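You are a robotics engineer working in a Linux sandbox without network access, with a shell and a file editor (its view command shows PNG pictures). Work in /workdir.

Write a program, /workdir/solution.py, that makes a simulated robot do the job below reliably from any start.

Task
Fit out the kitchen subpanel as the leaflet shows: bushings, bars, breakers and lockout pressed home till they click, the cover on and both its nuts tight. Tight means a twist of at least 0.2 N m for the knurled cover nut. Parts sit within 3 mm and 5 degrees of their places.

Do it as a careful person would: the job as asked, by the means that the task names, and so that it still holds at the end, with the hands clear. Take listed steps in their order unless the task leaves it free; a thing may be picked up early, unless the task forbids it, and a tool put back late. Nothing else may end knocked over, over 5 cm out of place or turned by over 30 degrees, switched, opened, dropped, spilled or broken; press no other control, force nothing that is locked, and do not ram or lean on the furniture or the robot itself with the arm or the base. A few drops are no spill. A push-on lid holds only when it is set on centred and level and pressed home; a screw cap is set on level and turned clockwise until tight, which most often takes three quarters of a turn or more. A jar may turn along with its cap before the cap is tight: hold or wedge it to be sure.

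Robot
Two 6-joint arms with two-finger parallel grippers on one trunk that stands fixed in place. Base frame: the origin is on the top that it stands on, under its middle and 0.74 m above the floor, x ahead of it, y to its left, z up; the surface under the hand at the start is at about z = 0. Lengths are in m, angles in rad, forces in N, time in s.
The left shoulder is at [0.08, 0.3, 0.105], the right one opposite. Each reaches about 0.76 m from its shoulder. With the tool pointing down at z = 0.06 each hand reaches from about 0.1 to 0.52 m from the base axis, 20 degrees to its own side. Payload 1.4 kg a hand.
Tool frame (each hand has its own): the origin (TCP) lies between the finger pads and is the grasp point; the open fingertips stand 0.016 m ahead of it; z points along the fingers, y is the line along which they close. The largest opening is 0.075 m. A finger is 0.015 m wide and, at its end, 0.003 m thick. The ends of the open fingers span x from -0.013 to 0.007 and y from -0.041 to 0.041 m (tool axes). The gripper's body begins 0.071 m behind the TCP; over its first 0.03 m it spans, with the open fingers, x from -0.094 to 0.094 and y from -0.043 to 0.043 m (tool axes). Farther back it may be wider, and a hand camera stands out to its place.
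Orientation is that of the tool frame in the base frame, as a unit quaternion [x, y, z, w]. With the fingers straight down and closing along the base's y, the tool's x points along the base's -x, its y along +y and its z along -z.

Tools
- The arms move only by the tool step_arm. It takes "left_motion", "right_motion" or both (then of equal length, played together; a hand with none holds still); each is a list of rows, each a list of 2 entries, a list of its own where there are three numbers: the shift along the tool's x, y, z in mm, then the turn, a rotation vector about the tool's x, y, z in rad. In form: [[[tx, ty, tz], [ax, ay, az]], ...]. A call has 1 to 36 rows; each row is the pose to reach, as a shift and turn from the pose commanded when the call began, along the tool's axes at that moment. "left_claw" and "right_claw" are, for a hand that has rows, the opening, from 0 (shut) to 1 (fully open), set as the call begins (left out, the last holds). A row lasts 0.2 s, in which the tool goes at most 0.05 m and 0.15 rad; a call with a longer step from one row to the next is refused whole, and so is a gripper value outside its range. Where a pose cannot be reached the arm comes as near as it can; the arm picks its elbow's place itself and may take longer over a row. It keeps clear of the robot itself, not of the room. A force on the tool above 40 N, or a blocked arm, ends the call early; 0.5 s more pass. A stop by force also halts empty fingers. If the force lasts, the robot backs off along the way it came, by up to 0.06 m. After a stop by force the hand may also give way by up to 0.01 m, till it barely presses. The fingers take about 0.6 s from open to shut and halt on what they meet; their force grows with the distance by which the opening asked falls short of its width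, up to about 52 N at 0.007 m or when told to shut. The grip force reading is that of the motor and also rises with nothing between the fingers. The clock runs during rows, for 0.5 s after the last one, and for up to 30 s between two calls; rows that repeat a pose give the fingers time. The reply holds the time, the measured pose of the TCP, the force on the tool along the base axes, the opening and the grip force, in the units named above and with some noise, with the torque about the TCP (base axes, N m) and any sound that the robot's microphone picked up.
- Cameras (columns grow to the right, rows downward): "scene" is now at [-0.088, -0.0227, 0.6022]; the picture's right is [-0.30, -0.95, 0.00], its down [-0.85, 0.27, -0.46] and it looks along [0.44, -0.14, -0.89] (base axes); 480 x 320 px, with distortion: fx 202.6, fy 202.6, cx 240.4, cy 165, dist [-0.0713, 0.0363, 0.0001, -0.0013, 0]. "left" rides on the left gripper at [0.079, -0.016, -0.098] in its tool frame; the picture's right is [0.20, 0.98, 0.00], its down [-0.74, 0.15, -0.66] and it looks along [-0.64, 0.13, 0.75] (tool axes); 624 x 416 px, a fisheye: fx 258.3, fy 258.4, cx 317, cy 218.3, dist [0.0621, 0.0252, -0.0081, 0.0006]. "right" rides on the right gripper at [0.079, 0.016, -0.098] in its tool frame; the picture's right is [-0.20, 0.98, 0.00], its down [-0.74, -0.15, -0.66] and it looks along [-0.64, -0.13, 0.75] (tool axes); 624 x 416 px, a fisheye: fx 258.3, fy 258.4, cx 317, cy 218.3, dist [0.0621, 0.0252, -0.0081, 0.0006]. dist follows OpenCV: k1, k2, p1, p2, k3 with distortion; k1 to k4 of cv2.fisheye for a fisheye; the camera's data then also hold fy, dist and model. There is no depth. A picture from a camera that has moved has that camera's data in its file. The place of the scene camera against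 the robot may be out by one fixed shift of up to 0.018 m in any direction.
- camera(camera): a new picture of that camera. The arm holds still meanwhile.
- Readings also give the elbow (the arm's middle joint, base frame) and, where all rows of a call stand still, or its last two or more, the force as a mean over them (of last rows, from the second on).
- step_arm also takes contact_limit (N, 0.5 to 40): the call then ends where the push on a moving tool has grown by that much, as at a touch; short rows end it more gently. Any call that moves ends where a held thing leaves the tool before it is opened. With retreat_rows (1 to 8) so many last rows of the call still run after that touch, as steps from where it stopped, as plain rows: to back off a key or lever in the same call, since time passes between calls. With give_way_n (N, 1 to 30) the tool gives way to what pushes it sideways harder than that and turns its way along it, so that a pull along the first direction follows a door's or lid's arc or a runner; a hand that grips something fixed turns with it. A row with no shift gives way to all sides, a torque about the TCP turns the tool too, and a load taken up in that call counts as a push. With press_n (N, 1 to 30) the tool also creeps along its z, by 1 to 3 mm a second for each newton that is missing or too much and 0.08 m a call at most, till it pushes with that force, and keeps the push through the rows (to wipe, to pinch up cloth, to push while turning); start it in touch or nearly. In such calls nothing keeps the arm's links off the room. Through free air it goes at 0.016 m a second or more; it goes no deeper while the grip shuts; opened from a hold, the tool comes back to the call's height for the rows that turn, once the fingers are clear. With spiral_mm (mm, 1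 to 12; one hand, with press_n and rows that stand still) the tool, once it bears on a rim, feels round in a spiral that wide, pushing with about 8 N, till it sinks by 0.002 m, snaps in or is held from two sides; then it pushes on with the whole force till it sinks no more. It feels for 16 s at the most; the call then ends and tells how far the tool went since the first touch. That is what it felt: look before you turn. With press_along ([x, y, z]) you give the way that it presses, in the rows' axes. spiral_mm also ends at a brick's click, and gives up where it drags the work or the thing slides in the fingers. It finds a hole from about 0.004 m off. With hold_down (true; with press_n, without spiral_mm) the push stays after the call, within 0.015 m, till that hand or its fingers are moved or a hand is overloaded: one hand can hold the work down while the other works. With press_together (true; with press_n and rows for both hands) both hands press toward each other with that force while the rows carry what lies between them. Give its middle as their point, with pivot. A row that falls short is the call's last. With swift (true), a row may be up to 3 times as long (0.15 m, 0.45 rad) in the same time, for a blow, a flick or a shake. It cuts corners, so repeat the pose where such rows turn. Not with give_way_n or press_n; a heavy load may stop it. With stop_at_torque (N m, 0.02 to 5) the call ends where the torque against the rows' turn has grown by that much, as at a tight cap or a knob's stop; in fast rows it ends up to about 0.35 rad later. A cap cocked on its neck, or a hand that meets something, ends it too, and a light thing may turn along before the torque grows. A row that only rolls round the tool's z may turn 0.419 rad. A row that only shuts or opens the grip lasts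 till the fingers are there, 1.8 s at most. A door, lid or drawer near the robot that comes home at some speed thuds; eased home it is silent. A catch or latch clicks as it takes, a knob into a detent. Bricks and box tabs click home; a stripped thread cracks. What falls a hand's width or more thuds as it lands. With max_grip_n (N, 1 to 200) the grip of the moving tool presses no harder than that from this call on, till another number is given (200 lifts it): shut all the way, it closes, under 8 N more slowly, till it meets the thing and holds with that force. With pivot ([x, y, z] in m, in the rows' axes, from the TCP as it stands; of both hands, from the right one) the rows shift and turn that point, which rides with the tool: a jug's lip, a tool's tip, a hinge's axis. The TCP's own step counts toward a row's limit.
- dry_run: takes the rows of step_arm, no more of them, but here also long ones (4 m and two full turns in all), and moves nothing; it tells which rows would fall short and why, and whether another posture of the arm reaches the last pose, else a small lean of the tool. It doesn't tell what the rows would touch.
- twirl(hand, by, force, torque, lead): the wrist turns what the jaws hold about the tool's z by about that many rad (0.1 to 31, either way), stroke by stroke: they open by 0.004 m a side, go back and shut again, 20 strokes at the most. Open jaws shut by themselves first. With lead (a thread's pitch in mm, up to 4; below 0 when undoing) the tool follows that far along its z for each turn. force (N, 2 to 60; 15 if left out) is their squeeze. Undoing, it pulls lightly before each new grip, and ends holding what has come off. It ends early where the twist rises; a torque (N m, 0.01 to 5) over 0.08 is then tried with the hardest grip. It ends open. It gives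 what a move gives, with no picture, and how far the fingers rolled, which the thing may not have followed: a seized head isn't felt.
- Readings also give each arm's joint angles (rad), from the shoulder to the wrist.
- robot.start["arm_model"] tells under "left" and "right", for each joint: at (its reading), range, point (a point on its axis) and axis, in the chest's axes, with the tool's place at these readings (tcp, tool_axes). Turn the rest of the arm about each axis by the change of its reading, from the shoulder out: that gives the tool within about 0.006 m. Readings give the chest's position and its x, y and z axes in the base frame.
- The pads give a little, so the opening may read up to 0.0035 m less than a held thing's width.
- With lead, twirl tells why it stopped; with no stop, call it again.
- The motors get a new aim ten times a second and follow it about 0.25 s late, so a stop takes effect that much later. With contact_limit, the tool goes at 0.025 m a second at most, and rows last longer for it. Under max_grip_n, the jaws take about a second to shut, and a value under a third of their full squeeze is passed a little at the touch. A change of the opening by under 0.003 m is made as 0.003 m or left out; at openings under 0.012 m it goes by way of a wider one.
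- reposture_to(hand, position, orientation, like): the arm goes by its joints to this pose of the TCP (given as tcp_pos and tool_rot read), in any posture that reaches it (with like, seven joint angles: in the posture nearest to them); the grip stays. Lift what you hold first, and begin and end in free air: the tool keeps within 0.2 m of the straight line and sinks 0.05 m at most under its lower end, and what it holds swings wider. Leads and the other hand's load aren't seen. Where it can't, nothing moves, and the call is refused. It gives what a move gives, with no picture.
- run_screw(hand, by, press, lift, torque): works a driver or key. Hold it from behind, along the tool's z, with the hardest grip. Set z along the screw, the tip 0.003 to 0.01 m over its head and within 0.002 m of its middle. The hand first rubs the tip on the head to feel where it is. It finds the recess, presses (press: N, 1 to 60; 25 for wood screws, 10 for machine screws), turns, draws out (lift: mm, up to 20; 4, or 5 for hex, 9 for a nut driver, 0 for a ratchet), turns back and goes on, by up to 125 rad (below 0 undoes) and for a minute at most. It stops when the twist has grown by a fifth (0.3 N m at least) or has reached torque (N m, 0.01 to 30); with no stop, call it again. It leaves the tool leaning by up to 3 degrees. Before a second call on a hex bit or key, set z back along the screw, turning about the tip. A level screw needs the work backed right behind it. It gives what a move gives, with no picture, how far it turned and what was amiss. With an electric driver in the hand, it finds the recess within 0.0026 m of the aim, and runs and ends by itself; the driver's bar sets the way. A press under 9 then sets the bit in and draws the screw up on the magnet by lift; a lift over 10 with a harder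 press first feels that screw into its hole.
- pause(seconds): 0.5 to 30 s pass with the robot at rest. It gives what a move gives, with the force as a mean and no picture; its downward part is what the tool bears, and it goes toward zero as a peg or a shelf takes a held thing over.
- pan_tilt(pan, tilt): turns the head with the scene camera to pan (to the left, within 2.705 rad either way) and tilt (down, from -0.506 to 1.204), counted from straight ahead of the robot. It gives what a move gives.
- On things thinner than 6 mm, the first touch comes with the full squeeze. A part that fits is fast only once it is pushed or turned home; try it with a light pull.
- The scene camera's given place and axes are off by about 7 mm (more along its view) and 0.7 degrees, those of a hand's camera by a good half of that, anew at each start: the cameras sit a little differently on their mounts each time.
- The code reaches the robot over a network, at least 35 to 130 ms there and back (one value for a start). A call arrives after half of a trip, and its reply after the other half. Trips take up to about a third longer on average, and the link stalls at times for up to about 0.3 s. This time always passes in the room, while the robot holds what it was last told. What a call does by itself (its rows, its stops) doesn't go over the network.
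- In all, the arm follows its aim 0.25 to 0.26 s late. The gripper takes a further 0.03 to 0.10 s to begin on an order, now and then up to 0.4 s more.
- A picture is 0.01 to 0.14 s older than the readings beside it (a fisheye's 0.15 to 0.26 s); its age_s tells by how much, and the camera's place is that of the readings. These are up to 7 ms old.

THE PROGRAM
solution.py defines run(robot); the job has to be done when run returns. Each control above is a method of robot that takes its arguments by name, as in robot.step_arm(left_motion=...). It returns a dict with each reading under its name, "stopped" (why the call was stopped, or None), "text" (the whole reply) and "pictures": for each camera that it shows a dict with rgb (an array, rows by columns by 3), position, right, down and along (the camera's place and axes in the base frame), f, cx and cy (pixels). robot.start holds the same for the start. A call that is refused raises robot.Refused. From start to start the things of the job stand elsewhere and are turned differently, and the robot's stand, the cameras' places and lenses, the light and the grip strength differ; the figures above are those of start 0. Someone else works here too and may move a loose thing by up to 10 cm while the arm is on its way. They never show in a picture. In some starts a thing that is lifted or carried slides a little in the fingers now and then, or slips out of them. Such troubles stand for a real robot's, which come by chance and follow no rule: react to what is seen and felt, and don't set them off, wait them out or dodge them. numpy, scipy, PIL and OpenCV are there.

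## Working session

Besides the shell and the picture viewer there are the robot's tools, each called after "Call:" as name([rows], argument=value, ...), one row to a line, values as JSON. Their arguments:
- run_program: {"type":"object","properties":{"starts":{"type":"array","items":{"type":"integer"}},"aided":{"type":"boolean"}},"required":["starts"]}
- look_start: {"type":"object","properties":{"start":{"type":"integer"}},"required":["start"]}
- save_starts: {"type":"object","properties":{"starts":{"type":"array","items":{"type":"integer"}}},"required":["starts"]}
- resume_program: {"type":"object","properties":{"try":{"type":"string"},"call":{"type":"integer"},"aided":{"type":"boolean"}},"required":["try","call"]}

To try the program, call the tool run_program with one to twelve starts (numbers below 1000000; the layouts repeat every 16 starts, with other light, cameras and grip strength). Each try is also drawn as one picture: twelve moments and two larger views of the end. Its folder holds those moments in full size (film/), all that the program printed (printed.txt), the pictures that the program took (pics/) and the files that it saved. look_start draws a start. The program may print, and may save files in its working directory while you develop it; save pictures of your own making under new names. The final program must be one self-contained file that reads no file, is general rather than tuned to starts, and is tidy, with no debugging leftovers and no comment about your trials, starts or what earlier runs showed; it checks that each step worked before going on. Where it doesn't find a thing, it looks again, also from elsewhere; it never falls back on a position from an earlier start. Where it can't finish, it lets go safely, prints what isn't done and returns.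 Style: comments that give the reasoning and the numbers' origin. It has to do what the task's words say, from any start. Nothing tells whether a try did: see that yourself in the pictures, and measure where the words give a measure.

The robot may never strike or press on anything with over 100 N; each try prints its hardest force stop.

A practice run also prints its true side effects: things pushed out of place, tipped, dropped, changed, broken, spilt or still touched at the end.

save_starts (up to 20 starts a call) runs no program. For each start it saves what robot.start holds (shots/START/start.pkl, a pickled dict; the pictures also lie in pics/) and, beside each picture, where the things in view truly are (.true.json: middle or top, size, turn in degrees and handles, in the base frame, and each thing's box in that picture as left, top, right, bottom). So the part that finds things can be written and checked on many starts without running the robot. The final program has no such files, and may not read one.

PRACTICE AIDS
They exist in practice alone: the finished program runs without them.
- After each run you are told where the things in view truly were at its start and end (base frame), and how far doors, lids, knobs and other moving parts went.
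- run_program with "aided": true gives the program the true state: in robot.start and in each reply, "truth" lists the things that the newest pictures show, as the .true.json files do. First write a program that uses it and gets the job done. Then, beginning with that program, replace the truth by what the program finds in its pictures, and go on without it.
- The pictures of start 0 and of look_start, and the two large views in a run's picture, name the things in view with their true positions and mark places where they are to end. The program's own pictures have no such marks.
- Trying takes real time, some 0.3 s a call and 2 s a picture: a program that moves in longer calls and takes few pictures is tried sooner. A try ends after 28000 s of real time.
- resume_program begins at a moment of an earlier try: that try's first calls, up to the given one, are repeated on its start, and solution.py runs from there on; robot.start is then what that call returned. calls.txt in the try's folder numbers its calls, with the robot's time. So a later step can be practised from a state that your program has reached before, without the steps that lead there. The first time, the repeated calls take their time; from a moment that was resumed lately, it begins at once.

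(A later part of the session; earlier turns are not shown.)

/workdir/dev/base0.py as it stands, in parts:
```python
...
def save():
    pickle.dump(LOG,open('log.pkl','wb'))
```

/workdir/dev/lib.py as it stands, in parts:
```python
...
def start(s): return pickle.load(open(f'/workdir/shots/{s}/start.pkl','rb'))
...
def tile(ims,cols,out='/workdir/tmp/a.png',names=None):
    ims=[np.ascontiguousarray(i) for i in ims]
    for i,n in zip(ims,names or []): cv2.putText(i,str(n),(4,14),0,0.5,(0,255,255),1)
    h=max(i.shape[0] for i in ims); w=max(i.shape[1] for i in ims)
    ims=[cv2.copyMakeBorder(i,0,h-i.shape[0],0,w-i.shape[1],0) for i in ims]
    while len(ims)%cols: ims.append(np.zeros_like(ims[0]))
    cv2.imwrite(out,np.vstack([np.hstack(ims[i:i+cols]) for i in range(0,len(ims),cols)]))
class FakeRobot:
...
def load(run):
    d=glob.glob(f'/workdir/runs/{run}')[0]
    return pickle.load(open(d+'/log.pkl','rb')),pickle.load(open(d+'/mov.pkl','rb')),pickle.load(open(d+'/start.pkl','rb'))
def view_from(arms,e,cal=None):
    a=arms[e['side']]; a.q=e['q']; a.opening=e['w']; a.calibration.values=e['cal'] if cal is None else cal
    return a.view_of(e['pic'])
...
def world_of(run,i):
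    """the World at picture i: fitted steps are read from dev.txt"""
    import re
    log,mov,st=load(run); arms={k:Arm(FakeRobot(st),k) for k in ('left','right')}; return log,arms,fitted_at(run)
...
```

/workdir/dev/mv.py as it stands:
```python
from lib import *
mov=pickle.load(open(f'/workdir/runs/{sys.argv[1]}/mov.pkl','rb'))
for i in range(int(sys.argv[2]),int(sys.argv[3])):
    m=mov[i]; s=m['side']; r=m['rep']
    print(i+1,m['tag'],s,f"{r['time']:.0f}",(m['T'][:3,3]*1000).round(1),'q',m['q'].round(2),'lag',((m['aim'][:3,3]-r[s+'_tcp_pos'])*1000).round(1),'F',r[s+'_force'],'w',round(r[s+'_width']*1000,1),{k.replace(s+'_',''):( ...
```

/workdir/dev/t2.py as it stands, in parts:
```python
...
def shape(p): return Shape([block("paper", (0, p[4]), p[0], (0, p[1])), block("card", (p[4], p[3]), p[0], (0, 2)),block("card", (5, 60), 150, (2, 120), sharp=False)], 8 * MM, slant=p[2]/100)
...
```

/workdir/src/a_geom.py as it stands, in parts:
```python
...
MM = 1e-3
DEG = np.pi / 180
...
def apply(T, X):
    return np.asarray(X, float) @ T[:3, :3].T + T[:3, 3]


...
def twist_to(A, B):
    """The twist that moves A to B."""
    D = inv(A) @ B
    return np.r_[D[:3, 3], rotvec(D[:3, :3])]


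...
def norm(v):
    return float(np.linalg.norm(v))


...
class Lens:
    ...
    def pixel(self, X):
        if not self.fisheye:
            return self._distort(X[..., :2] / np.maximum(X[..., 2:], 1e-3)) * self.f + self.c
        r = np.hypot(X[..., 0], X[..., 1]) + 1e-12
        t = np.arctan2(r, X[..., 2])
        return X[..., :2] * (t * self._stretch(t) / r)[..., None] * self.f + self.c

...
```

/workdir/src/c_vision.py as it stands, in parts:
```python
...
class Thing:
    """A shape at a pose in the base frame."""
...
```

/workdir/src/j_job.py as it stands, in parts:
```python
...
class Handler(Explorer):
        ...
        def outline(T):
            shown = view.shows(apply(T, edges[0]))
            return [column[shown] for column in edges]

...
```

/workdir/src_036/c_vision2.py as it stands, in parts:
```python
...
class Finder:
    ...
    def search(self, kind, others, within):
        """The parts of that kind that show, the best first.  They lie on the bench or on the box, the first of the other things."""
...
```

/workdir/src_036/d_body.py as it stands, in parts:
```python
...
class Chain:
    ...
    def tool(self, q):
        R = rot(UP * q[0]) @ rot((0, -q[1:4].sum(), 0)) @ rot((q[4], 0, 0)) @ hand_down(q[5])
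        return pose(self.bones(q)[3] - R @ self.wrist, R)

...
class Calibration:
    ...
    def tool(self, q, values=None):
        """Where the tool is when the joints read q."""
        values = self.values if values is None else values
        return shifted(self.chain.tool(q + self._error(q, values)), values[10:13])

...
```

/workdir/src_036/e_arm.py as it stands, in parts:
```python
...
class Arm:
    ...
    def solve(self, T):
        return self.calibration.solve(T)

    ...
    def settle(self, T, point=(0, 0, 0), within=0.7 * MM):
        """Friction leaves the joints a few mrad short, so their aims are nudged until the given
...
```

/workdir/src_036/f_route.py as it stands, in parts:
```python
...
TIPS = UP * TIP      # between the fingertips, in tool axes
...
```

```bash
cd /workdir; for d in runs/039*; do echo $d; grep -h "XX\|GAVE\|TROUBLE\|bar end\|lowered\|DONE\|on top" $d/dev.txt | sed 's/^\[[^]]*\] *//; s/  */ /g; s/\] \[.*/]/' | cut -c1-90; done
```

```text
runs/039_start225
TROUBLE the neutral isn't where it was
XX hold error 5.0
bar end 4.75 0.55
XX seat error 3.0
lowered (0, 0) [-0.7 -1.3 3.5 -0.3 -0.1 -0.1]
DONE neutral in place 1
XX hold error 5.0
bar end 4.75 0.87
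XX seat error 2.0
lowered (0, 0) [-0.2 -1.4 3.3 -0.3 -0.4 -0.2]
DONE ground in place 1
runs/039_start232
XX hold error 10.0
bar end 19.25 0.62
XX seat error 3.0
lowered (0, 0) [ 0.1 1.4 3.2 -0. -0.5 -1. ]
DONE neutral in place 1
XX hold error -5.0
bar end -5.25 0.71
XX seat error 2.0
lowered (0, 0) [ 0.3 1. 2.5 0.3 -0.3 -0.2]
DONE ground in place 0
runs/039_start237
XX hold error 5.0
bar end -5.5 0.48
XX seat error 3.0
lowered (0, 0) [ 0.1 0.9 4.9 3.8 -0. -0.3]
lowered (-0.0, -1.8) [-0.5 -3.7 2.4 -0.5 0.2 0. ]
DONE neutral in place 1
XX hold error 0.0
bar end 0.0 0.8
XX seat error -3.0
lowered (0, 0) [-0.1 -1.7 5.6 -3.5 -0.3 0.4]
lowered (0.0, 1.8) [ 0.2 1.4 5. -0.8 -0.4 0.5]
lowered (0.0, -2.2) [-0.6 -3.4 8.4 -1.8 -0.2 0.2]
lowered (0.0, -0.4) [-1.2 -3.8 9.1 -3.3 -0.2 -0.1]
lowered (0.0, 1.4) [-0.2 0.5 7.2 -0.1 -0.3 -0.1]
lowered (-0.0, 4.4) [-0.4 4.2 9. 0.8 -0.1 -0.4]
lowered (0.0, -4.4) [-1.7 -4.8 10.8 -1.4 -0.1 0.2]
lowered (0.0, -2.6) [-1.4 -3.9 10.5 -1.3 -0.3 -0.1]
lowered (0.0, -0.8) [ 0. 0.5 7.2 0.9 -0.5 -0.2]
lowered (1.8, 2.2) [ 0.5 0.8 7.2 -0.9 -0.2 0.2]
lowered (-1.8, -2.2) [-0.3 -0.4 8.1 0.5 -0.5 0.5]
TROUBLE the ground doesn't go in
XX hold error -5.0
bar end -6.0 0.89
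XX seat error 3.0
lowered (0, 0) [-0.1 -0.3 9.7 0.7 -0.3 0.2]
lowered (0.0, 2.2) [-0.6 1.1 10.2 -0.6 -0.3 -0.2]
lowered (-0.0, -2.2) [ 0. -1.7 10.1 0.4 -0.4 0.1]
lowered (-1.8, 0.0) [-3.8 -1.2 11.8 -0.8 -0.1 -0.1]
lowered (1.8, -0.0) [-0.4 0.3 8.8 1.5 -0. 0.6]
lowered (1.8, -1.8) [ 0.5 -2. 8.7 1.2 0.4 -0.4]
lowered (1.8, -3.6) [ 0.6 -4.5 8. -0.5 0.1 0.1]
lowered (-1.8, 2.2) [ 0.1 2.5 9.9 0.2 -0.5 0.2]
lowered (1.8, -2.2) [ 0.6 -2.3 8.7 0.8 0.3 -0.1]
lowered (1.8, 2.2) [0.6 2.7 8.4 1.7 0.2 0. ]
lowered (1.8, 0.4) [ 0.9 0.2 8.1 1.1 0.1 -0.8]
TROUBLE the ground doesn't go in
XX hold error 5.0
bar end 5.0 0.83
XX seat error 3.0
lowered (0, 0) [-0.6 -2. 4.7 -0.7 -0.2 0.1]
DONE ground in place 1
runs/039_start238
XX hold error 5.0
bar end 5.0 0.57
XX seat error -3.0
lowered (0, 0) [-0.8 -1.1 4.6 -3.4 -0.2 -0.3]
lowered (-0.0, 1.8) [-0.2 5.5 4. -0.4 -0.4 0.3]
DONE neutral in place 1
XX hold error -5.0
bar end -5.0 0.87
XX seat error 2.0
lowered (0, 0) [-0.5 -1.6 3.1 -0.6 -0. 0.1]
DONE ground in place 1
runs/039_start240
TROUBLE the neutral has slipped out
XX hold error 10.0
bar end 9.75 0.59
XX seat error -3.0
lowered (0, 0) [ 0.3 -0.6 5.2 -3.1 -0.6 -0.3]
lowered (0.0, 1.8) [ 0.6 2.8 4. 0.4 -0.7 0.2]
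DONE neutral in place 1
XX hold error 10.0
bar end 10.0 0.86
XX seat error -2.0
lowered (0, 0) [ 0.5 0.9 3.4 0.4 -0.2 -0.2]
DONE ground in place 1
runs/039_start241
TROUBLE the fingers missed the neutral
XX hold error -5.0
bar end -6.5 0.5
XX seat error 2.0
lowered (0, 0) [-1.1 -0.4 -5.7 -0.2 0.2 -0.1]
on top [-0.4 -0.4 6.1]
TROUBLE the neutral isn't home
TROUBLE the neutral can't be gripped where it is
GAVE UP the neutral can't be gripped where it is
```

```bash
cd /workdir; awk '/===== 4/{f=1} f' runs/039_start241/dev.txt | grep -v "    see" | sed 's/  */ /g' | cut -c1-150 | sed -n 1,75p
```

```text
[76s p15 m18] ===== 4 neutral
[82s p16 m19] pick right neutral 86 [ 3.1 0.8 7.3 -0. 0. 1. ] z -3.0 cost 1.51 lean 0.3 0.3 play 8.0 0
[85s p17 m20] pick right neutral 21 [ 2. 2.3 -1.1 -0. -0. -0.5] z -4.1 cost 1.51 lean 0.3 0.3 play 8.0 0
[93s p17 m26] note right stopped in row 2 (right hand): the force on the tool changed by as much as was asked; the commanded pose now lies on the row'
[93s p17 m26] bench 2.1 [-8.8 -4.6 -0.8]
[98s p17 m31] at grasp [1.4 0.8 3.6] [-4.1 -2.9 -1.2]
[99s p17 m32] gripped 0.0 10.4 [4.4 1.8 7.1] [-0.9 -1.1 1.2]
[103s p17 m34] TROUBLE the fingers missed the neutral
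[103s p17 m34] ckpt 51 trouble
[120s p20 m38] pick left neutral 78 [11.7 -0.5 -2.4 0. 0. 5.4] z -4.5 cost 1.79 lean 0.5 0.1 play 8.0 0
[127s p21 m39] pick left neutral 80 [-0.2 -0.6 -5.3 -0. -0. -0.3] z -9.8 cost 1.98 lean 0.78 0.1 play 8.0 0
[129s p22 m40] pick left neutral 21 [-0.2 -9.2 0.8 0. 0. 0.8] z -9.0 cost 1.98 lean 0.78 0.1 play 8.0 0
[138s p22 m50] at grasp [ 0.1 0.1 -3.3] [-6. 2.7 2.2]
[140s p22 m51] gripped 10.5 10.4 [ 1.7 -1.5 -1.2] [-4. 1.4 2.7]
[140s p23 m51] hold 0.41 61 [-0.5 -0.5 -0.6 -0.8 -0. -0.7]
[142s p23 m52] set down at [ 0.2 -0.02 0. ] up [0. 0. 1.] 0.43 [-0.85 1.11 -1.47 0.11 -0.79 -1.84]
[149s p24 m53] held 461 0.56 [0.2 0.2 0.3] 0.56 [0.6 4.5 3.9] 10.5
[157s p24 m57] note left stopped in row 2 (left hand): the force on the tool changed by as much as was asked; the commanded pose now lies on the row's
[157s p24 m57] down [-4.4 -4.4 -3. -0.3 0.2 -0. ] [ 0.9 -0.7 1. ]
[172s p26 m61] pick right neutral 79 [-3.9 6.5 5.7 0. 0. 1.9] z 2.7 cost 0.25 lean 0.0 0.0 play 8.0 0
[175s p27 m62] pick right neutral 21 [ 1.7 12.2 -15. -0. 0. 0.1] z -12.3 cost 0.25 lean 0.0 0.0 play 8.0 0
[177s p28 m63] pick right neutral 88 [ 0.7 -4.4 3.6 0. -0. -0.2] z -8.7 cost 0.24 lean 0.0 0.0 play 8.0 0
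[179s p29 m64] pick right neutral 21 [-1.6 3.1 -3.3 -0. 0. 0.6] z -12.0 cost 0.24 lean 0.0 0.0 play 8.0 0
[188s p29 m74] at grasp [-1.2 -1.2 -0.8] [3.5 3.1 3.5]
[190s p29 m75] gripped 13.3 10.4 [-0.5 0.3 -1.3] [-1. -2.5 1.2]
[190s p30 m75] hold 0.28 91 [-0.9 0.3 0. 0. -0.1 -0.1]
[192s p30 m76] XX hold error -5.0
[197s p31 m77] held 376 0.75 [ 0.3 -0.9 1.7] 0.77 [ 0.5 -1.8 -0.3] 13.3
[197s p31 m77] bar end -6.5 0.5
[201s p32 m78] held 381 0.74 [ 0. -0.1 1.8] 0.74 [ 0.1 -0.2 3.1] 13.3
[201s p32 m78] box 0.8 536 [ 0.3 -0. 0. 0.2 0.2 -0.1]
[201s p32 m78] align neutral 14 [-0.8 1. -0.8 -0.3 0.3 0.4]
[204s p32 m82] ckpt 114 aligned
[204s p32 m82] XX seat error 2.0
[209s p32 m86] note right stopped in row 2 (right hand): the force on the tool changed by as much as was asked; the commanded pose now lies on the row
[209s p33 m86] held 381 0.73 [ 0.1 -0.7 0.3] 0.75 [ 0.5 -2.3 -1.7] 13.3
[209s p33 m86] lowered (0, 0) [-1.1 -0.4 -5.7 -0.2 0.2 -0.1] [ 0.6 -0.4 2. ]
[211s p33 m87] press 14 [-0.7 -2.8 23.7] [-1.3 0.1 15.6] 13.3
[213s p33 m88] press 21 [-0.9 -3. 23.3] [ 1.3 2.6 21.3] 13.3
[215s p33 m89] press 30 [-3. -4.5 19.4] [-0.3 2.6 28.9] 13.3
[216s p33 m90] nudge [-3.2 -4.5 18.6] [ 1.1 5.2 35.1]
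[217s p33 m91] note right stopped in row 3 (right hand): the force on the tool passed its limit at 43 N (the readings are from after the stop); the co
[220s p33 m93] note right stopped in row 2 (right hand): the force on the tool changed by as much as was asked; the commanded pose now lies on the row
[223s p34 m95] box 0.83 657 [-0.8 0.9 -0.1 0.3 -0. 0.1]
[223s p34 m95] check 0.52 68 [-1.5 -4.8 0.1 0.6 -0.2 0.3]
[233s p34 m101] note right stopped in row 1 (right hand): the force on the tool changed by as much as was asked; the commanded pose now lies on the ro
[233s p34 m101] on top [-0.4 -0.4 6.1] [-1.7 -0.6 0.9]
[235s p34 m102] press 14 [ 0.6 -0.9 43.8] [ 2.3 1.6 16.8] 30.1
[237s p34 m103] press 21 [ 0.1 -1.1 43.3] [ 3.2 2.1 21.7] 30.1
[239s p34 m104] press 30 [-2. -1.6 39.3] [ 2.8 1.6 29.4] 30.1
[240s p34 m105] nudge [-2.3 -1.7 38.8] [ 3.9 1.4 35.8]
[242s p34 m106] note right stopped in row 3 (right hand): the force on the tool passed its limit at 42 N (the readings are from after the stop); the c
[244s p34 m108] note right stopped in row 2 (right hand): the force on the tool changed by as much as was asked; the commanded pose now lies on the ro
[248s p35 m110] box 0.88 892 [-1.1 1.3 -0. 0.2 0.1 0.1]
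[248s p35 m110] check 0.64 101 [-0.7 -5. -1.7 0.6 3.9 1.9]
[248s p35 m110] TROUBLE the neutral isn't home
[248s p35 m110] ckpt 145 trouble
[255s p38 m113] box 0.88 804 [-0.5 0.4 -0.1 0.2 0.1 -0.2]
[255s p38 m113] aside [-0.024 0.046 0.041] [-0.024 0.046 0.041]
[272s p39 m114] pick right neutral 53 [ -7. -0.5 7.6 7.1 100.8 -5.4] z 32.7 cost 2.6 lean 1.57 0.0 play 6.0 0
[288s p40 m115] pick right neutral 43 [ 0.2 3. 0.4 12.8 -0.6 2.3] z 24.1 cost 0.89 lean 0.0 0.0 play 8.0 0
[298s p41 m116] pick right neutral 52 [ 6.1 7.6 -11.7 -12.3 -89. 7.8] z 16.4 cost 0.91 lean 0.0 0.0 play 8.0 0
[298s p41 m116] TROUBLE the neutral can't be gripped where it is
[298s p41 m116] GAVE UP the neutral can't be gripped where it is
```

```bash
cd /workdir/dev; cat show.py | head -40; sed -n 1,99p lib.py
```

```text
import sys,cv2,numpy as np,pickle
# show.py log out cols scale crop(x0,y0,x1,y1 in upright picture) idx...
log=pickle.load(open(sys.argv[1],'rb')); out=sys.argv[2]; cols=int(sys.argv[3]); sc=float(sys.argv[4]); x0,y0,x1,y1=map(int,sys.argv[5].split(','))
ims=[]
for i in map(int,sys.argv[6:]):
    e=log[i]; im=e['pic']['rgb'][...,::-1]
    if e['pic']['model']=='fisheye': im=im[::-1,::-1]
    im=cv2.resize(im[y0:y1,x0:x1],None,fx=sc,fy=sc,interpolation=cv2.INTER_CUBIC if sc>1 else cv2.INTER_AREA)
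    cv2.putText(im,f"{i} {e['name']}",(4,14),0,0.5,(0,255,255),1); ims.append(im)
h=max(i.shape[0] for i in ims); w=max(i.shape[1] for i in ims)
ims=[cv2.copyMakeBorder(i,0,h-i.shape[0],0,w-i.shape[1],0) for i in ims]
while len(ims)%cols: ims.append(np.zeros_like(ims[0]))
cv2.imwrite(out,np.vstack([np.hstack(ims[i:i+cols]) for i in range(0,len(ims),cols)]))
import os,sys,pickle,json,glob,time
os.environ['OMP_NUM_THREADS']='1'; os.environ['OPENBLAS_NUM_THREADS']='1'
for _f in sorted(glob.glob('/workdir/src/*.py')): exec(compile(open(_f).read(),_f,'exec'))
np.set_printoptions(suppress=True,linewidth=190,precision=3)
TW=np.array([1000]*3+[1/DEG]*3)
NAME={'subpanel cover':'cover','cable bushing':'bushing','white neutral bar':'neutral','green ground bar':'ground','wide main breaker':'main','yellow topped breaker':'yellow','blue topped breaker':'blue','white topped breaker':'white','knurled cover nut':'nut'}
def start(s): return pickle.load(open(f'/workdir/shots/{s}/start.pkl','rb'))
def truth(s):
    th={}
    for c in ('scene','left','right'):
        for t in json.load(open(f'/workdir/shots/{s%16}/pics/000_{c}.true.json'))['things']:
            if t['name'] in NAME: th[(NAME[t['name']],tuple(t['centre']))]=t['yaw']+90
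    return [Thing(k[0],flat(k[1][0],k[1][1],v*DEG)) for k,v in th.items()]
def draw(view,things,sc=2,gamma=0.75,pts=()):
    im=cv2.resize(view.rgb[...,::-1],None,fx=sc,fy=sc,interpolation=cv2.INTER_CUBIC); im=np.clip((np.maximum(im,0)/255.)**gamma*270,0,255).astype(np.uint8)
    for t in things:
        P=view.outline(t,[o for o in things if o is not t])[0]
        for u in view.pixel(apply(t.T,P)): cv2.circle(im,tuple(((u+0.5)*sc-0.5).round().astype(int)),1 if sc>3 else 0,(255,0,255),-1)
    for u in pts: cv2.circle(im,tuple(((u+0.5)*sc-0.5).round().astype(int)),1 if sc>3 else 0,(0,255,255),-1)
    return np.ascontiguousarray(im[::-1,::-1] if view.lens.fisheye else im)
def tile(ims,cols,out='/workdir/tmp/a.png',names=None):
    ims=[np.ascontiguousarray(i) for i in ims]
    for i,n in zip(ims,names or []): cv2.putText(i,str(n),(4,14),0,0.5,(0,255,255),1)
    h=max(i.shape[0] for i in ims); w=max(i.shape[1] for i in ims)
    ims=[cv2.copyMakeBorder(i,0,h-i.shape[0],0,w-i.shape[1],0) for i in ims]
    while len(ims)%cols: ims.append(np.zeros_like(ims[0]))
    cv2.imwrite(out,np.vstack([np.hstack(ims[i:i+cols]) for i in range(0,len(ims),cols)]))
class FakeRobot:
    def __init__(self,st): self.start=st
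def dev_picture(*a): pass
def dev_print(*a): print(*a)
def dev_tag(*a): pass
def dev_checkpoint(*a): pass
def dev_move(*a): pass
def load(run):
    d=glob.glob(f'/workdir/runs/{run}')[0]
    return pickle.load(open(d+'/log.pkl','rb')),pickle.load(open(d+'/mov.pkl','rb')),pickle.load(open(d+'/start.pkl','rb'))
def view_from(arms,e,cal=None):
    a=arms[e['side']]; a.q=e['q']; a.opening=e['w']; a.calibration.values=e['cal'] if cal is None else cal
    return a.view_of(e['pic'])
def labelled():
    for e in pickle.load(open('/workdir/tmp/set.pkl','rb')):
        v=View(e['pic'],e['place']); v.free=e['free']
        loose=[]
        for k,T,sh in e['loose']:
            t=Thing(k,T); t.sh=sh; loose.append(t)
        yield e,v,[Thing(k,T) for k,T in e['fixed']],loose
def dev_candidate(*a): pass
def world_of(run,i):
    """the World at picture i: fitted steps are read from dev.txt"""
    import re
    log,mov,st=load(run); arms={k:Arm(FakeRobot(st),k) for k in ('left','right')}; return log,arms,fitted_at(run)
def fitted_at(run):
    import re
    out=[]; k=None
    for l in open(glob.glob(f'/workdir/runs/{run}')[0]+'/dev.txt'):
        if '=====' in l: k=int(l.split('=====')[1].split()[0])
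        if 'DONE' in l: out.append((int(re.search(r' p(\d+)',l).group(1)),k))
    return out
def box_at(log,arms,fitted,i):
    w=World(list(arms.values())); w.box=Thing('box',log[min(i,len(log)-1)]['things'][0][1])
    for p,k in fitted:
        if p<=i: w.add_to_box(STEPS[k])
    return w
def residual_picture(v,t,others,sc=3,gamma=0.6,reach=3):
    im=draw(v,[],sc,gamma)[::-1,::-1].copy(); P,N,step,w=v.outline(t,others); uv=v.pixel(apply(t.T,P)); off,cl=v.find_edges(uv,N,step,reach)
    for u,n,o,c in zip(uv,N,off,cl):
        p=tuple(((u+0.5)*sc-0.5).round().astype(int)); good=c>0.25 and abs(o)<0.9
        cv2.circle(im,p,1 if sc<5 else 2,(0,255,0) if good else (255,0,255) if c>0.25 else (0,0,255),-1)
        if c>0.25 and not good: cv2.line(im,p,tuple(((u+o*n+0.5)*sc-0.5).round().astype(int)),(255,255,0),1)
    return im[::-1,::-1].copy()
_BOXES={}
def box_shape(fitted):
    key=tuple(fitted)
    if key not in _BOXES:
        w=World([]); w.box=Thing('box',np.eye(4))
        for k in fitted: w.add_to_box(STEPS[k])
        _BOXES[key]=w.box.shape
    return _BOXES[key]
def set2():
    for e in pickle.load(open('/workdir/tmp/set2.pkl','rb')):
        v=View(e['pic'],e['place']); v.free=e['free']
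        yield e,v,Thing('box',e['box'],box_shape(e['fitted'])),[Thing(*t) for t in e['things']],[Thing(*t) for t in e['held']]
def dev_trouble(t): print('TROUBLE',t)
def job_for(s):
    job=Job(FakeRobot(start(s))); w=job.world; b,l=pickle.load(open('/workdir/tmp/layouts2.pkl','rb'))[s]
    w.box,w.leaflet,w.loose=Thing('box',b),Thing('leaflet',l),truth(s); return job
def job_ckpt(run,call):
    g={}; exec(open('/workdir/dev/devlog.py').read().split('def dev_restore')[1].split('def dev_truth')[0].join(['def dev_restore','']),globals(),g)
    globals().update(_pk=pickle,_JOB=[None],Counting=lambda r,st,n: FakeRobot(st))
    return g['dev_restore'](None,run,call)
def set3(kind):
    for e in pickle.load(open('/workdir/tmp/set3.pkl','rb')):
        if e['kind']!=kind: continue
        v=View(e['pic'],e['place']); v.free=e['free']
        yield e['name'],v,Thing(kind,e['T']),[Thing(k,T,box_shape(e['fitted']) if k=='box' else None) for k,T in e['others']]
def crop_at(v,X,half=26,sc=3):
    u=v.pixel(X[None])[0]; im=cv2.getRectSubPix(v.rgb[...,::-1].copy(),(2*half,2*half),(float(u[0]),float(u[1])))
    im=cv2.resize(im,None,fx=sc,fy=sc,interpolation=cv2.INTER_CUBIC); return np.clip((np.maximum(im,0)/255.)**0.75*270,0,255).astype(np.uint8)[::-1,::-1].copy()
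```

```bash
cd /workdir/dev; cat > t109.py <<'E'
from lib import *
# t109 run kind idx... : crops with the pose after that look drawn
log,arms,fitted=world_of(sys.argv[1],0); kind=sys.argv[2]; ims=[]; names=[]
for i in map(int,sys.argv[3:]):
    e=log[i]; v=view_from(arms,e); nxt=log[i+1]
    Ts=[T for k,T in nxt['things'] if k==kind] or [T for k,T in e['things'] if k==kind] or [e['T']@e['held'][1]]
    t=Thing(kind,Ts[0]); uv=v.pixel(apply(t.T,t.shape.points)); c=(uv.min(0)+uv.max(0))/2; half=int(np.ptp(uv,axis=0).max()/2+25); sc=330/(2*half)
    for drawn in (0,1):
        im=cv2.getRectSubPix(v.rgb[...,::-1].copy(),(2*half,2*half),(float(c[0]),float(c[1]))); im=cv2.resize(im,None,fx=sc,fy=sc,interpolation=cv2.INTER_CUBIC); im=np.clip((np.maximum(im,0)/255.)**0.9*300,0,255).astype(np.uint8)
        if drawn:
            for p in v.pixel(apply(t.T,v.outline(t,[])[0])): cv2.circle(im,tuple(((p-c+half)*sc-0.5).round().astype(int)),1,(255,0,255),-1)
        ims.append(im[::-1,::-1]); names.append('%d z%.0f'%(i,t.foot/MM))
tile(ims,4,names=names)
E
python t109.py 039_start241 neutral 25 26 27 28
```

```text
(no output)
```

View /workdir/tmp/a.png

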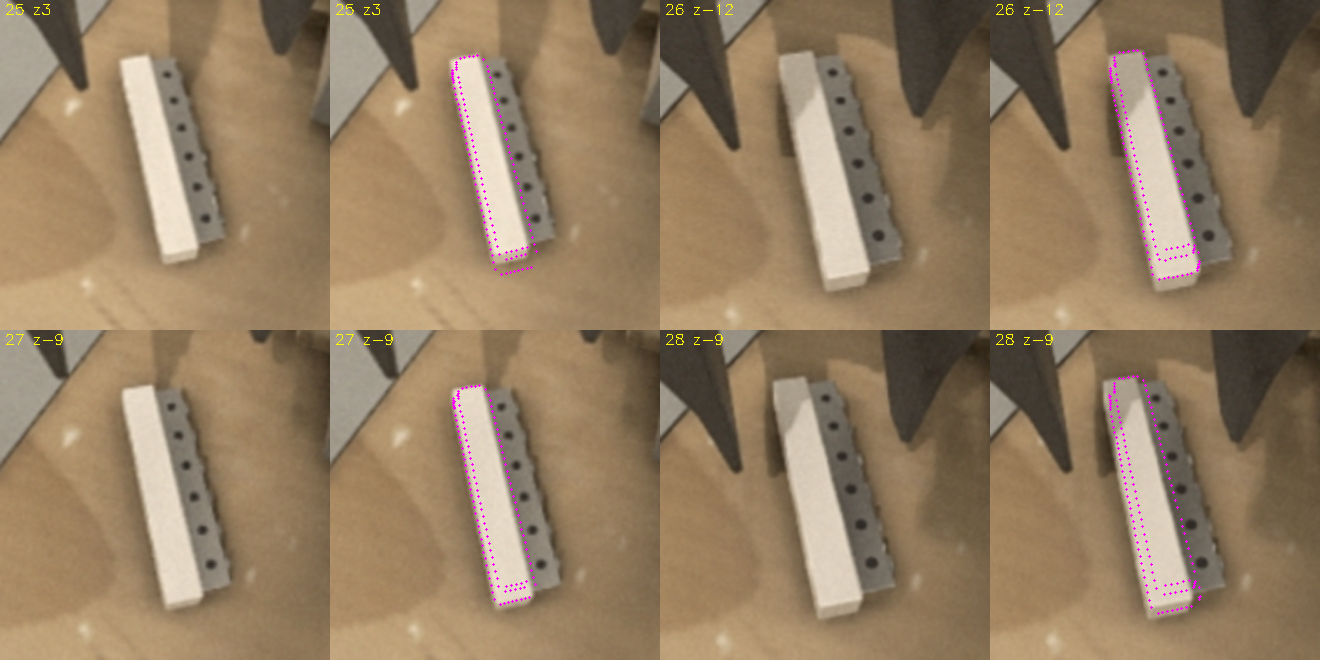

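```bash
cd /workdir/dev; python t109.py 039_start241 neutral 15 16 17 19 20 21 22 24; python mv.py 039_start241 22 33 | cut -c1-220
```

```text
23 pick right 88 [548.5  -2.5  28.2] q [ 0.57  0.54 -0.46  0.32  0.13  1.02] lag [ 0.8  0.6 -1.2] F [-5.4, -3.9, 0.8] w 26.0 {'motion': 3} 
24 pick right 91 [548.2  -2.5  18.2] q [ 0.57  0.55 -0.51  0.36  0.13  1.02] lag [1.  0.6 8.8] F [2.4, 2.0, 8.9] w 26.0 {'motion': 11, 'press_n': 4} 
25 pick right 92 [548.1  -2.3  18.2] q [ 0.57  0.54 -0.51  0.36  0.13  1.02] lag [ 1.1  0.4 -2.5] F [3.4, 2.7, 10.4] w 26.0 {'motion': 5, 'press_n': 4} 
26 pick right 93 [548.4  -2.8  20.5] q [ 0.57  0.55 -0.51  0.36  0.13  1.02] lag [ 0.8  0.9 -8.3] F [-8.8, -4.6, -0.8] w 26.0 {'motion': 4, 'contact_limit': 1}  the force on the tool changed by as muc
27 pick right 94 [548.8  -3.8  26.9] q [ 0.57  0.52 -0.42  0.29  0.13  1.02] lag [-0.7 -0.1  4.6] F [-1.7, 0.4, -2.4] w 26.0 {'motion': 3} 
28 pick right 95 [549.1  -3.5  31.9] q [ 0.57  0.52 -0.41  0.28  0.13  1.02] lag [-1.6 -0.5  3.3] F [4.7, 4.1, 0.5] w 26.0 {'motion': 1} 
29 pick right 96 [549.   -3.1  33.1] q [ 0.57  0.54 -0.44  0.3   0.12  1.02] lag [-0.   0.3  4.3] F [0.0, -1.3, -1.6] w 26.0 {'motion': 1} 
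30 pick right 97 [549.   -3.1  33.3] q [ 0.57  0.54 -0.44  0.3   0.13  1.02] lag [-0.1  0.1  4. ] F [0.5, 0.2, -1.6] w 26.0 {'motion': 1} 
31 pick right 98 [549.5  -3.1  35.2] q [ 0.57  0.54 -0.43  0.29  0.13  1.02] lag [-1.2 -0.5  1. ] F [-4.1, -2.9, -1.2] w 26.0 {'motion': 1} 
32 pick right 99 [552.5  -2.1  38.7] q [ 0.57  0.54 -0.43  0.3   0.12  1.03] lag [-4.3 -1.5 -2.4] F [-0.9, -1.1, 1.2] w 0.0 {'motion': 5, 'max_grip_n': 200, 'claw': 0.0} 
33 pick right 101 [550.9  -3.2  36.5] q [ 0.57  0.54 -0.44  0.3   0.12  1.02] lag [-2.7 -0.4 -0.2] F [-6.2, -4.1, 0.2] w 26.0 {'motion': 5, 'claw': 0.35} 
```

View /workdir/tmp/a.png

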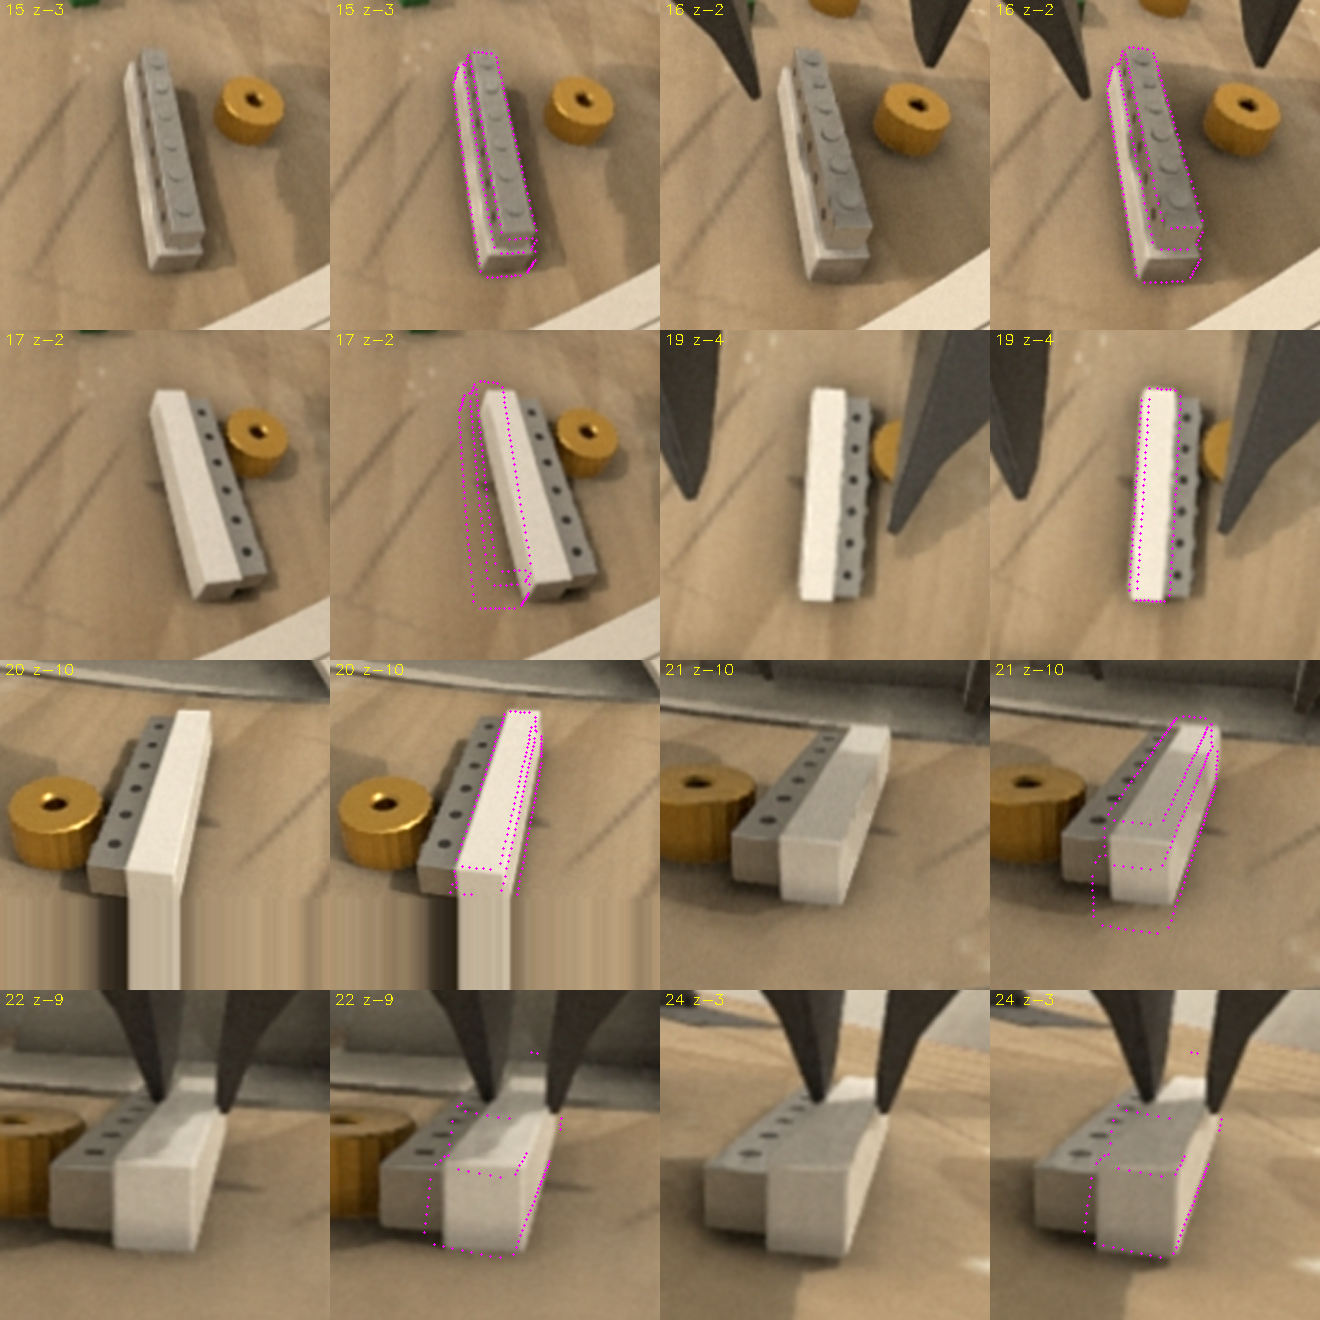

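```bash
cd /workdir; cat > /tmp/g.py <<'E'
import sys,glob,re,numpy as np
rows=[]
for r in sys.argv[1:]:
  for d in sorted(glob.glob(f'/workdir/runs/{r}*')):
    pick=None
    for l in open(d+'/dev.txt'):
        m=re.search(r'pick (\w+) (\w+) .*cost ([\d.]+) lean ([\d.]+) ([\d.]+)',l)
        if m: pick=m.groups()
        m=re.search(r'at grasp \[(.*?)\]',l)
        if m: at=np.array(m.group(1).split(),float)
        m=re.search(r'gripped ([\d.]+) ([\d.]+) \[(.*?)\]',l)
        if m: rows.append((d[-12:],pick,at,float(m.group(1)),float(m.group(2)),np.array(m.group(3).split(),float)))
print(len(rows))
for r in rows:
    if abs(r[2][2])>1.8 and r[1][1] not in('yellow','blue','white','main') or np.hypot(*r[2][:2])>1.8 or not -4.5<r[3]-r[4]<2.5 or float(r[1][4])>0.15: print(r[0],*r[1],r[2],r[3],r[4],r[5])
E
python /tmp/g.py 028 031 036 037 038 039
```

```text
747
028_start209 right neutral 1.51 0.3 0.3 [-0.7 -0.3 -0.1] 8.7 10.4 [0.6 0.  1.2]
028_start209 right white 0.62 0.3 0.0 [ 1.4 -1.2  1.3] 11.1 11.4 [ 1.  -1.7  1.3]
028_start209 right cover 0.56 0.4 0.0 [1.8 3.5 4.1] 13.8 13.2 [1.5 3.5 4. ]
028_start211 right cover 0.49 0.3 0.0 [1.3 2.7 3.3] 13.8 13.2 [0.3 2.8 3.8]
028_start211 left nut 1.19 0.2 0.0 [ 6.4 -2.   0.7] 23.2 25.0 [ 9.7 -4.1  1.2]
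028_start212 right neutral 1.22 0.3 0.2 [ 0.  -0.  -0.4] 8.7 10.4 [ 1.1 -0.2  3.1]
028_start212 right blue 0.31 0.0 0.0 [-1.7  0.8  1.3] 11.3 11.4 [-1.   0.5  1.5]
028_start212 right lockout 0.28 0.0 0.0 [ 0.2 -2.   2. ] 15.4 16.0 [-0.4 -2.5  2.2]
028_start213 right neutral 1.29 0.0 0.3 [ 0.6  0.  -0.2] 9.1 10.4 [ 0.8 -0.3  0.7]
028_start213 right white 0.95 0.6 0.0 [ 3.4 -1.4 10.6] 0.0 11.4 [ 3.2 -1.5 12. ]
028_start214 right white 0.88 0.6 0.0 [ 1.7 -1.4  1.1] 11.2 11.4 [ 1.7 -1.1  1.2]
028_start215 left nut 1.51 0.7 0.0 [-1.   0.5 -2.5] 24.8 25.0 [-1.1  0.6 -2.3]
028_start216 right ground 1.43 0.7 0.0 [-0.8 -1.  -2.1] 8.6 10.4 [-0.6 -0.2 -1.4]
028_start216 right yellow 0.56 0.3 0.0 [-1.3  1.6  1.4] 11.0 11.4 [-0.6  1.2  1.4]
028_start218 right neutral 0.86 0.2 0.1 [2.3 1.6 2.9] 8.8 10.4 [2.5 2.4 7. ]
028_start219 left ground 1.13 0.0 0.0 [ 2.4 -1.7  2.8] 8.8 10.4 [ 2.  -1.6  2.9]
028_start219 right white 0.36 0.0 0.0 [ 2.3 -2.4 -0.4] 11.3 11.4 [ 2.4 -2.2 -0.1]
028_start219 left nut 1.21 0.4 0.0 [ 2.8 -1.4  3.5] 24.6 25.0 [ 2.2 -1.2  2.7]
028_start221 left ground 1.56 0.0 0.2 [ 0.4 -0.5  0.6] 9.0 10.4 [-0.2 -0.2  1.5]
028_start221 right yellow 0.61 0.2 0.0 [ 1.7 -2.   1.7] 10.9 11.4 [ 2.1 -1.5  1.6]
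028_start221 left nut 1.61 0.78 0.0 [1.3 0.  2.4] 24.6 25.0 [ 1.2 -0.1  2.3]
031_start222 right neutral 0.9 0.6 0.0 [1.4 0.4 2.6] 8.7 10.4 [-0.3 -0.  -0.2]
031_start222 left ground 1.05 0.0 0.0 [-1.3  0.2 -3.4] 9.2 10.4 [-1.7 -0.4 -1.8]
031_start223 right nut 0.41 0.0 0.0 [-1.  -0.8 -1.9] 23.3 25.0 [-1.1 -0.8 -2.4]
031_start224 left ground 1.57 0.0 0.2 [-0.  -0.1  0.2] 9.0 10.4 [0.3 0.4 1.6]
031_start224 right cover 0.51 0.4 0.0 [ 0.5 -0.4 -2.1] 13.9 13.2 [ 0.2  0.6 -0.8]
031_start225 right neutral 1.51 0.3 0.3 [0.2 0.6 0.9] 8.7 10.4 [1.9 1.  3.6]
031_start226 left ground 1.55 0.0 0.2 [-0.1  0.2 -1.2] 9.1 10.4 [ 1.3 -0.8  2.5]
031_start226 right nut 1.0 0.1 0.0 [-1.2 -0.9 -2.4] 23.4 25.0 [ 0.  -1.2 -1.2]
031_start226 left nut 0.9 0.1 0.0 [-2.1  0.7 -2.2] 24.2 25.0 [-2.2  1.  -1.9]
031_start227 right neutral 0.94 0.1 0.2 [ 0.1 -0.4 -0.9] 8.8 10.4 [-0.4 -0.4 -0.4]
031_start227 right white 0.49 0.2 0.0 [-1.3  1.8  1.2] 11.4 11.4 [-0.7  1.9  1.3]
031_start227 left nut 1.19 0.2 0.0 [1.  0.4 1.1] 13.7 25.0 [0.5 0.5 0.9]
031_start227 left nut 2.38 0.78 0.0 [-0.5 -0.3 -2.3] 23.3 25.0 [-0.2 -0.5 -2. ]
031_start228 right neutral 1.3 0.0 0.3 [ 0.   0.5 -0. ] 8.8 10.4 [-0.1  1.1  2.9]
031_start228 left ground 1.26 0.0 0.1 [-1.1  0.9 -2.3] 9.1 10.4 [-1.5  1.1 -1.6]
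031_start229 right neutral 1.29 0.0 0.3 [-1.8 -1.4 -3.8] 9.0 10.4 [-0.5 -0.1 -0.4]
031_start229 right white 0.95 0.6 0.0 [ 4.1 -2.1 12.2] 0.0 11.4 [ 3.1 -4.1 11.7]
031_start229 right white 1.29 0.3 0.0 [1.6 1.6 0.8] 11.5 11.4 [1.6 0.9 1. ]
031_start230 right ground 0.84 0.4 0.0 [1.9 0.1 1.9] 8.8 10.4 [2.  0.2 2.3]
031_start231 left ground 1.08 0.2 0.0 [ 1.6 -1.4  3.9] 8.6 10.4 [ 1.7 -0.9  3.5]
031_start231 left nut 1.51 0.7 0.0 [-1.7  0.9 -2.8] 24.8 25.0 [-0.1  0.4  0.7]
031_start232 left nut 1.3 0.5 0.0 [ 1.6 -1.4  2.8] 23.1 25.0 [ 1.9 -1.2  2.7]
036_start235 left ground 1.07 0.0 0.0 [ 3.  -0.6  2.1] 9.0 10.4 [ 2.8 -1.6  2.4]
036_start235 left nut 1.21 0.4 0.0 [ 1.  -0.9  3.7] 24.6 25.0 [ 0.9 -0.1  2.1]
036_start236 right cover 0.35 0.2 0.0 [0.8 0.9 3. ] 13.7 13.2 [ 0.3 -0.5  1.3]
036_start238 right neutral 0.9 0.6 0.0 [ 0.5 -0.4  1.9] 8.7 10.4 [-0.3  0.1  1.3]
036_start241 right neutral 1.45 0.5 0.2 [-0.6  0.3 -0.2] 8.7 10.4 [0.1 1.  0.6]
036_start242 left ground 1.84 0.0 0.3 [-0.  -0.4  0.9] 8.8 10.4 [ 0.4 -1.1  2.8]
036_start243 left neutral 1.06 0.1 0.0 [ 6.4 -4.4  2.5] 9.0 10.4 [ 6.8 -4.7  2.1]
036_start243 left nut 1.65 0.78 0.0 [ 1.4 -0.7  3.7] 24.1 25.0 [-1.7  0.4 -0.7]
037_start222 left ground 1.04 0.0 0.0 [-2.1  1.1 -3.2] 12.6 10.4 [-2.3  1.2 -2.9]
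037_start225 right neutral 1.51 0.3 0.3 [ 0.2  0.3 -1.2] 8.7 10.4 [ 0.7  0.6 -1.1]
037_start237 left ground 1.15 0.1 0.0 [0.7 0.4 1.9] 9.0 10.4 [ 1.9 -1.2  2.3]
037_start240 left ground 1.57 0.0 0.2 [ 0.2 -0.1 -1. ] 8.8 10.4 [ 0.7 -0.4  1.1]
037_start241 right neutral 1.51 0.3 0.3 [ 0.6  0.4 -0.9] 8.7 10.4 [1.1 1.4 0.6]
038_start237 left neutral 1.47 0.6 0.0 [ 2.1 -1.1  3.8] 8.7 10.4 [ 1.5 -1.1  2.1]
038_start240 left ground 1.53 0.0 0.2 [-0.6  0.3 -0.3] 8.8 10.4 [-0.3 -0.5  1.9]
039_start232 right neutral 1.02 0.7 0.0 [1.4 0.  2.5] 8.7 10.4 [1.5 0.2 2.6]
039_start232 right ground 1.42 0.7 0.0 [-0.9 -0.9 -2.1] 9.0 10.4 [-1.  -0.8 -1.9]
039_start240 left ground 1.57 0.0 0.2 [-0.4 -0.6 -0.1] 8.8 10.4 [ 0.7 -0.1  2.6]
039_start241 right neutral 1.51 0.3 0.3 [1.4 0.8 3.6] 0.0 10.4 [4.4 1.8 7.1]
039_start241 left neutral 1.98 0.78 0.1 [ 0.1  0.1 -3.3] 10.5 10.4 [ 1.7 -1.5 -1.2]
039_start241 right neutral 0.24 0.0 0.0 [-1.2 -1.2 -0.8] 13.3 10.4 [-0.5  0.3 -1.3]
```

```bash
cd /workdir/dev; cat > t110.py <<'E'
from lib import *
rows=[]
for p in sorted(glob.glob('/workdir/runs/03[1679]*/mov.pkl')):
    d=os.path.dirname(p); mov=pickle.load(open(p,'rb')); st=pickle.load(open(d+'/start.pkl','rb')); arms={k:Arm(FakeRobot(st),k) for k in ('left','right')}
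    prev=None; n=0
    for m in mov:
        a=arms[m['side']]; plain=set(m['args'])<={m['side']+'_motion'} and not m['rep']['stopped']
        qt=a.chain.solve(m['aim'])-m['bias']; off=(apply(a.chain.tool(qt),TIPS)-apply(a.chain.tool(m['q']),TIPS))*1000
        tilt=norm(twist_to(a.chain.tool(qt),a.chain.tool(m['q']))[3:])/DEG
        if prev is not None and plain and np.abs(qt-prev[0]).max()<2e-4 and np.abs(m['bias']-prev[3]).max()>0 and m['args'][m['side']+'_motion']<=2:
            n+=1; rows.append((norm(prev[1]*(1,1,.6)),norm(off*(1,1,.6)),n,qt[2],prev[2],tilt,*prev[1],*off,*(qt-m['q']),*prev[4]))
        else: n=0
        prev=(qt,off,tilt,m['bias'],qt-m['q'])
R=np.array(rows); np.save('/workdir/tmp/settle.npy',R); print(len(R))
for name,sel in (('bent',R[:,3]<-0.8),('stretched',R[:,3]>=-0.8)):
  for n in (1,2,3,4):
    out=[]
    for lo,hi in ((0,0.8),(0.8,1.2),(1.2,1.8),(1.8,3),(3,20)):
        s=sel&(R[:,2]==n)&(R[:,0]>=lo)&(R[:,0]<hi)
        out.append('%4d %.2f->%.2f p90 %.1f'%(s.sum(),R[s,0].mean(),R[s,1].mean(),np.percentile(R[s,1],90)) if s.sum() else ' '*23)
    print(name[:4],n,' | '.join(out))
E
python t110.py
```

```text
3812
bent 1  170 0.64->0.76 p90 1.3 |  328 1.02->0.82 p90 1.3 |  418 1.49->0.89 p90 1.4 |  329 2.25->1.09 p90 1.8 |   99 3.98->1.55 p90 2.4
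bent 2  223 0.64->0.75 p90 1.2 |  308 0.99->0.80 p90 1.3 |  232 1.43->0.92 p90 1.5 |   72 2.09->1.14 p90 1.8 |    8 4.00->3.36 p90 5.1
bent 3  199 0.64->0.70 p90 1.2 |  204 0.98->0.78 p90 1.2 |  122 1.45->0.91 p90 1.5 |   20 2.10->1.22 p90 2.1 |    6 4.23->3.92 p90 5.4
bent 4   31 0.63->0.78 p90 1.3 |   32 0.99->0.86 p90 1.3 |   36 1.41->0.96 p90 1.6 |    5 2.20->1.13 p90 2.0 |    2 4.56->3.79 p90 5.3
stre 1    3 0.71->1.26 p90 1.5 |   45 1.04->1.09 p90 1.9 |  108 1.51->1.33 p90 2.4 |  144 2.31->1.40 p90 2.3 |   71 4.42->2.40 p90 4.8
stre 2    3 0.78->0.71 p90 0.9 |   65 1.02->1.31 p90 2.3 |  101 1.48->1.33 p90 2.5 |   73 2.24->1.83 p90 3.0 |   26 4.59->3.92 p90 7.3
stre 3    2 0.71->1.12 p90 1.4 |   42 1.03->1.37 p90 2.4 |   67 1.48->1.35 p90 2.5 |   53 2.37->1.73 p90 2.8 |   25 5.53->4.42 p90 7.9
stre 4                         |   29 1.00->1.22 p90 2.7 |   41 1.53->1.54 p90 2.8 |   46 2.25->1.60 p90 2.8 |   24 5.24->5.43 p90 8.0
```

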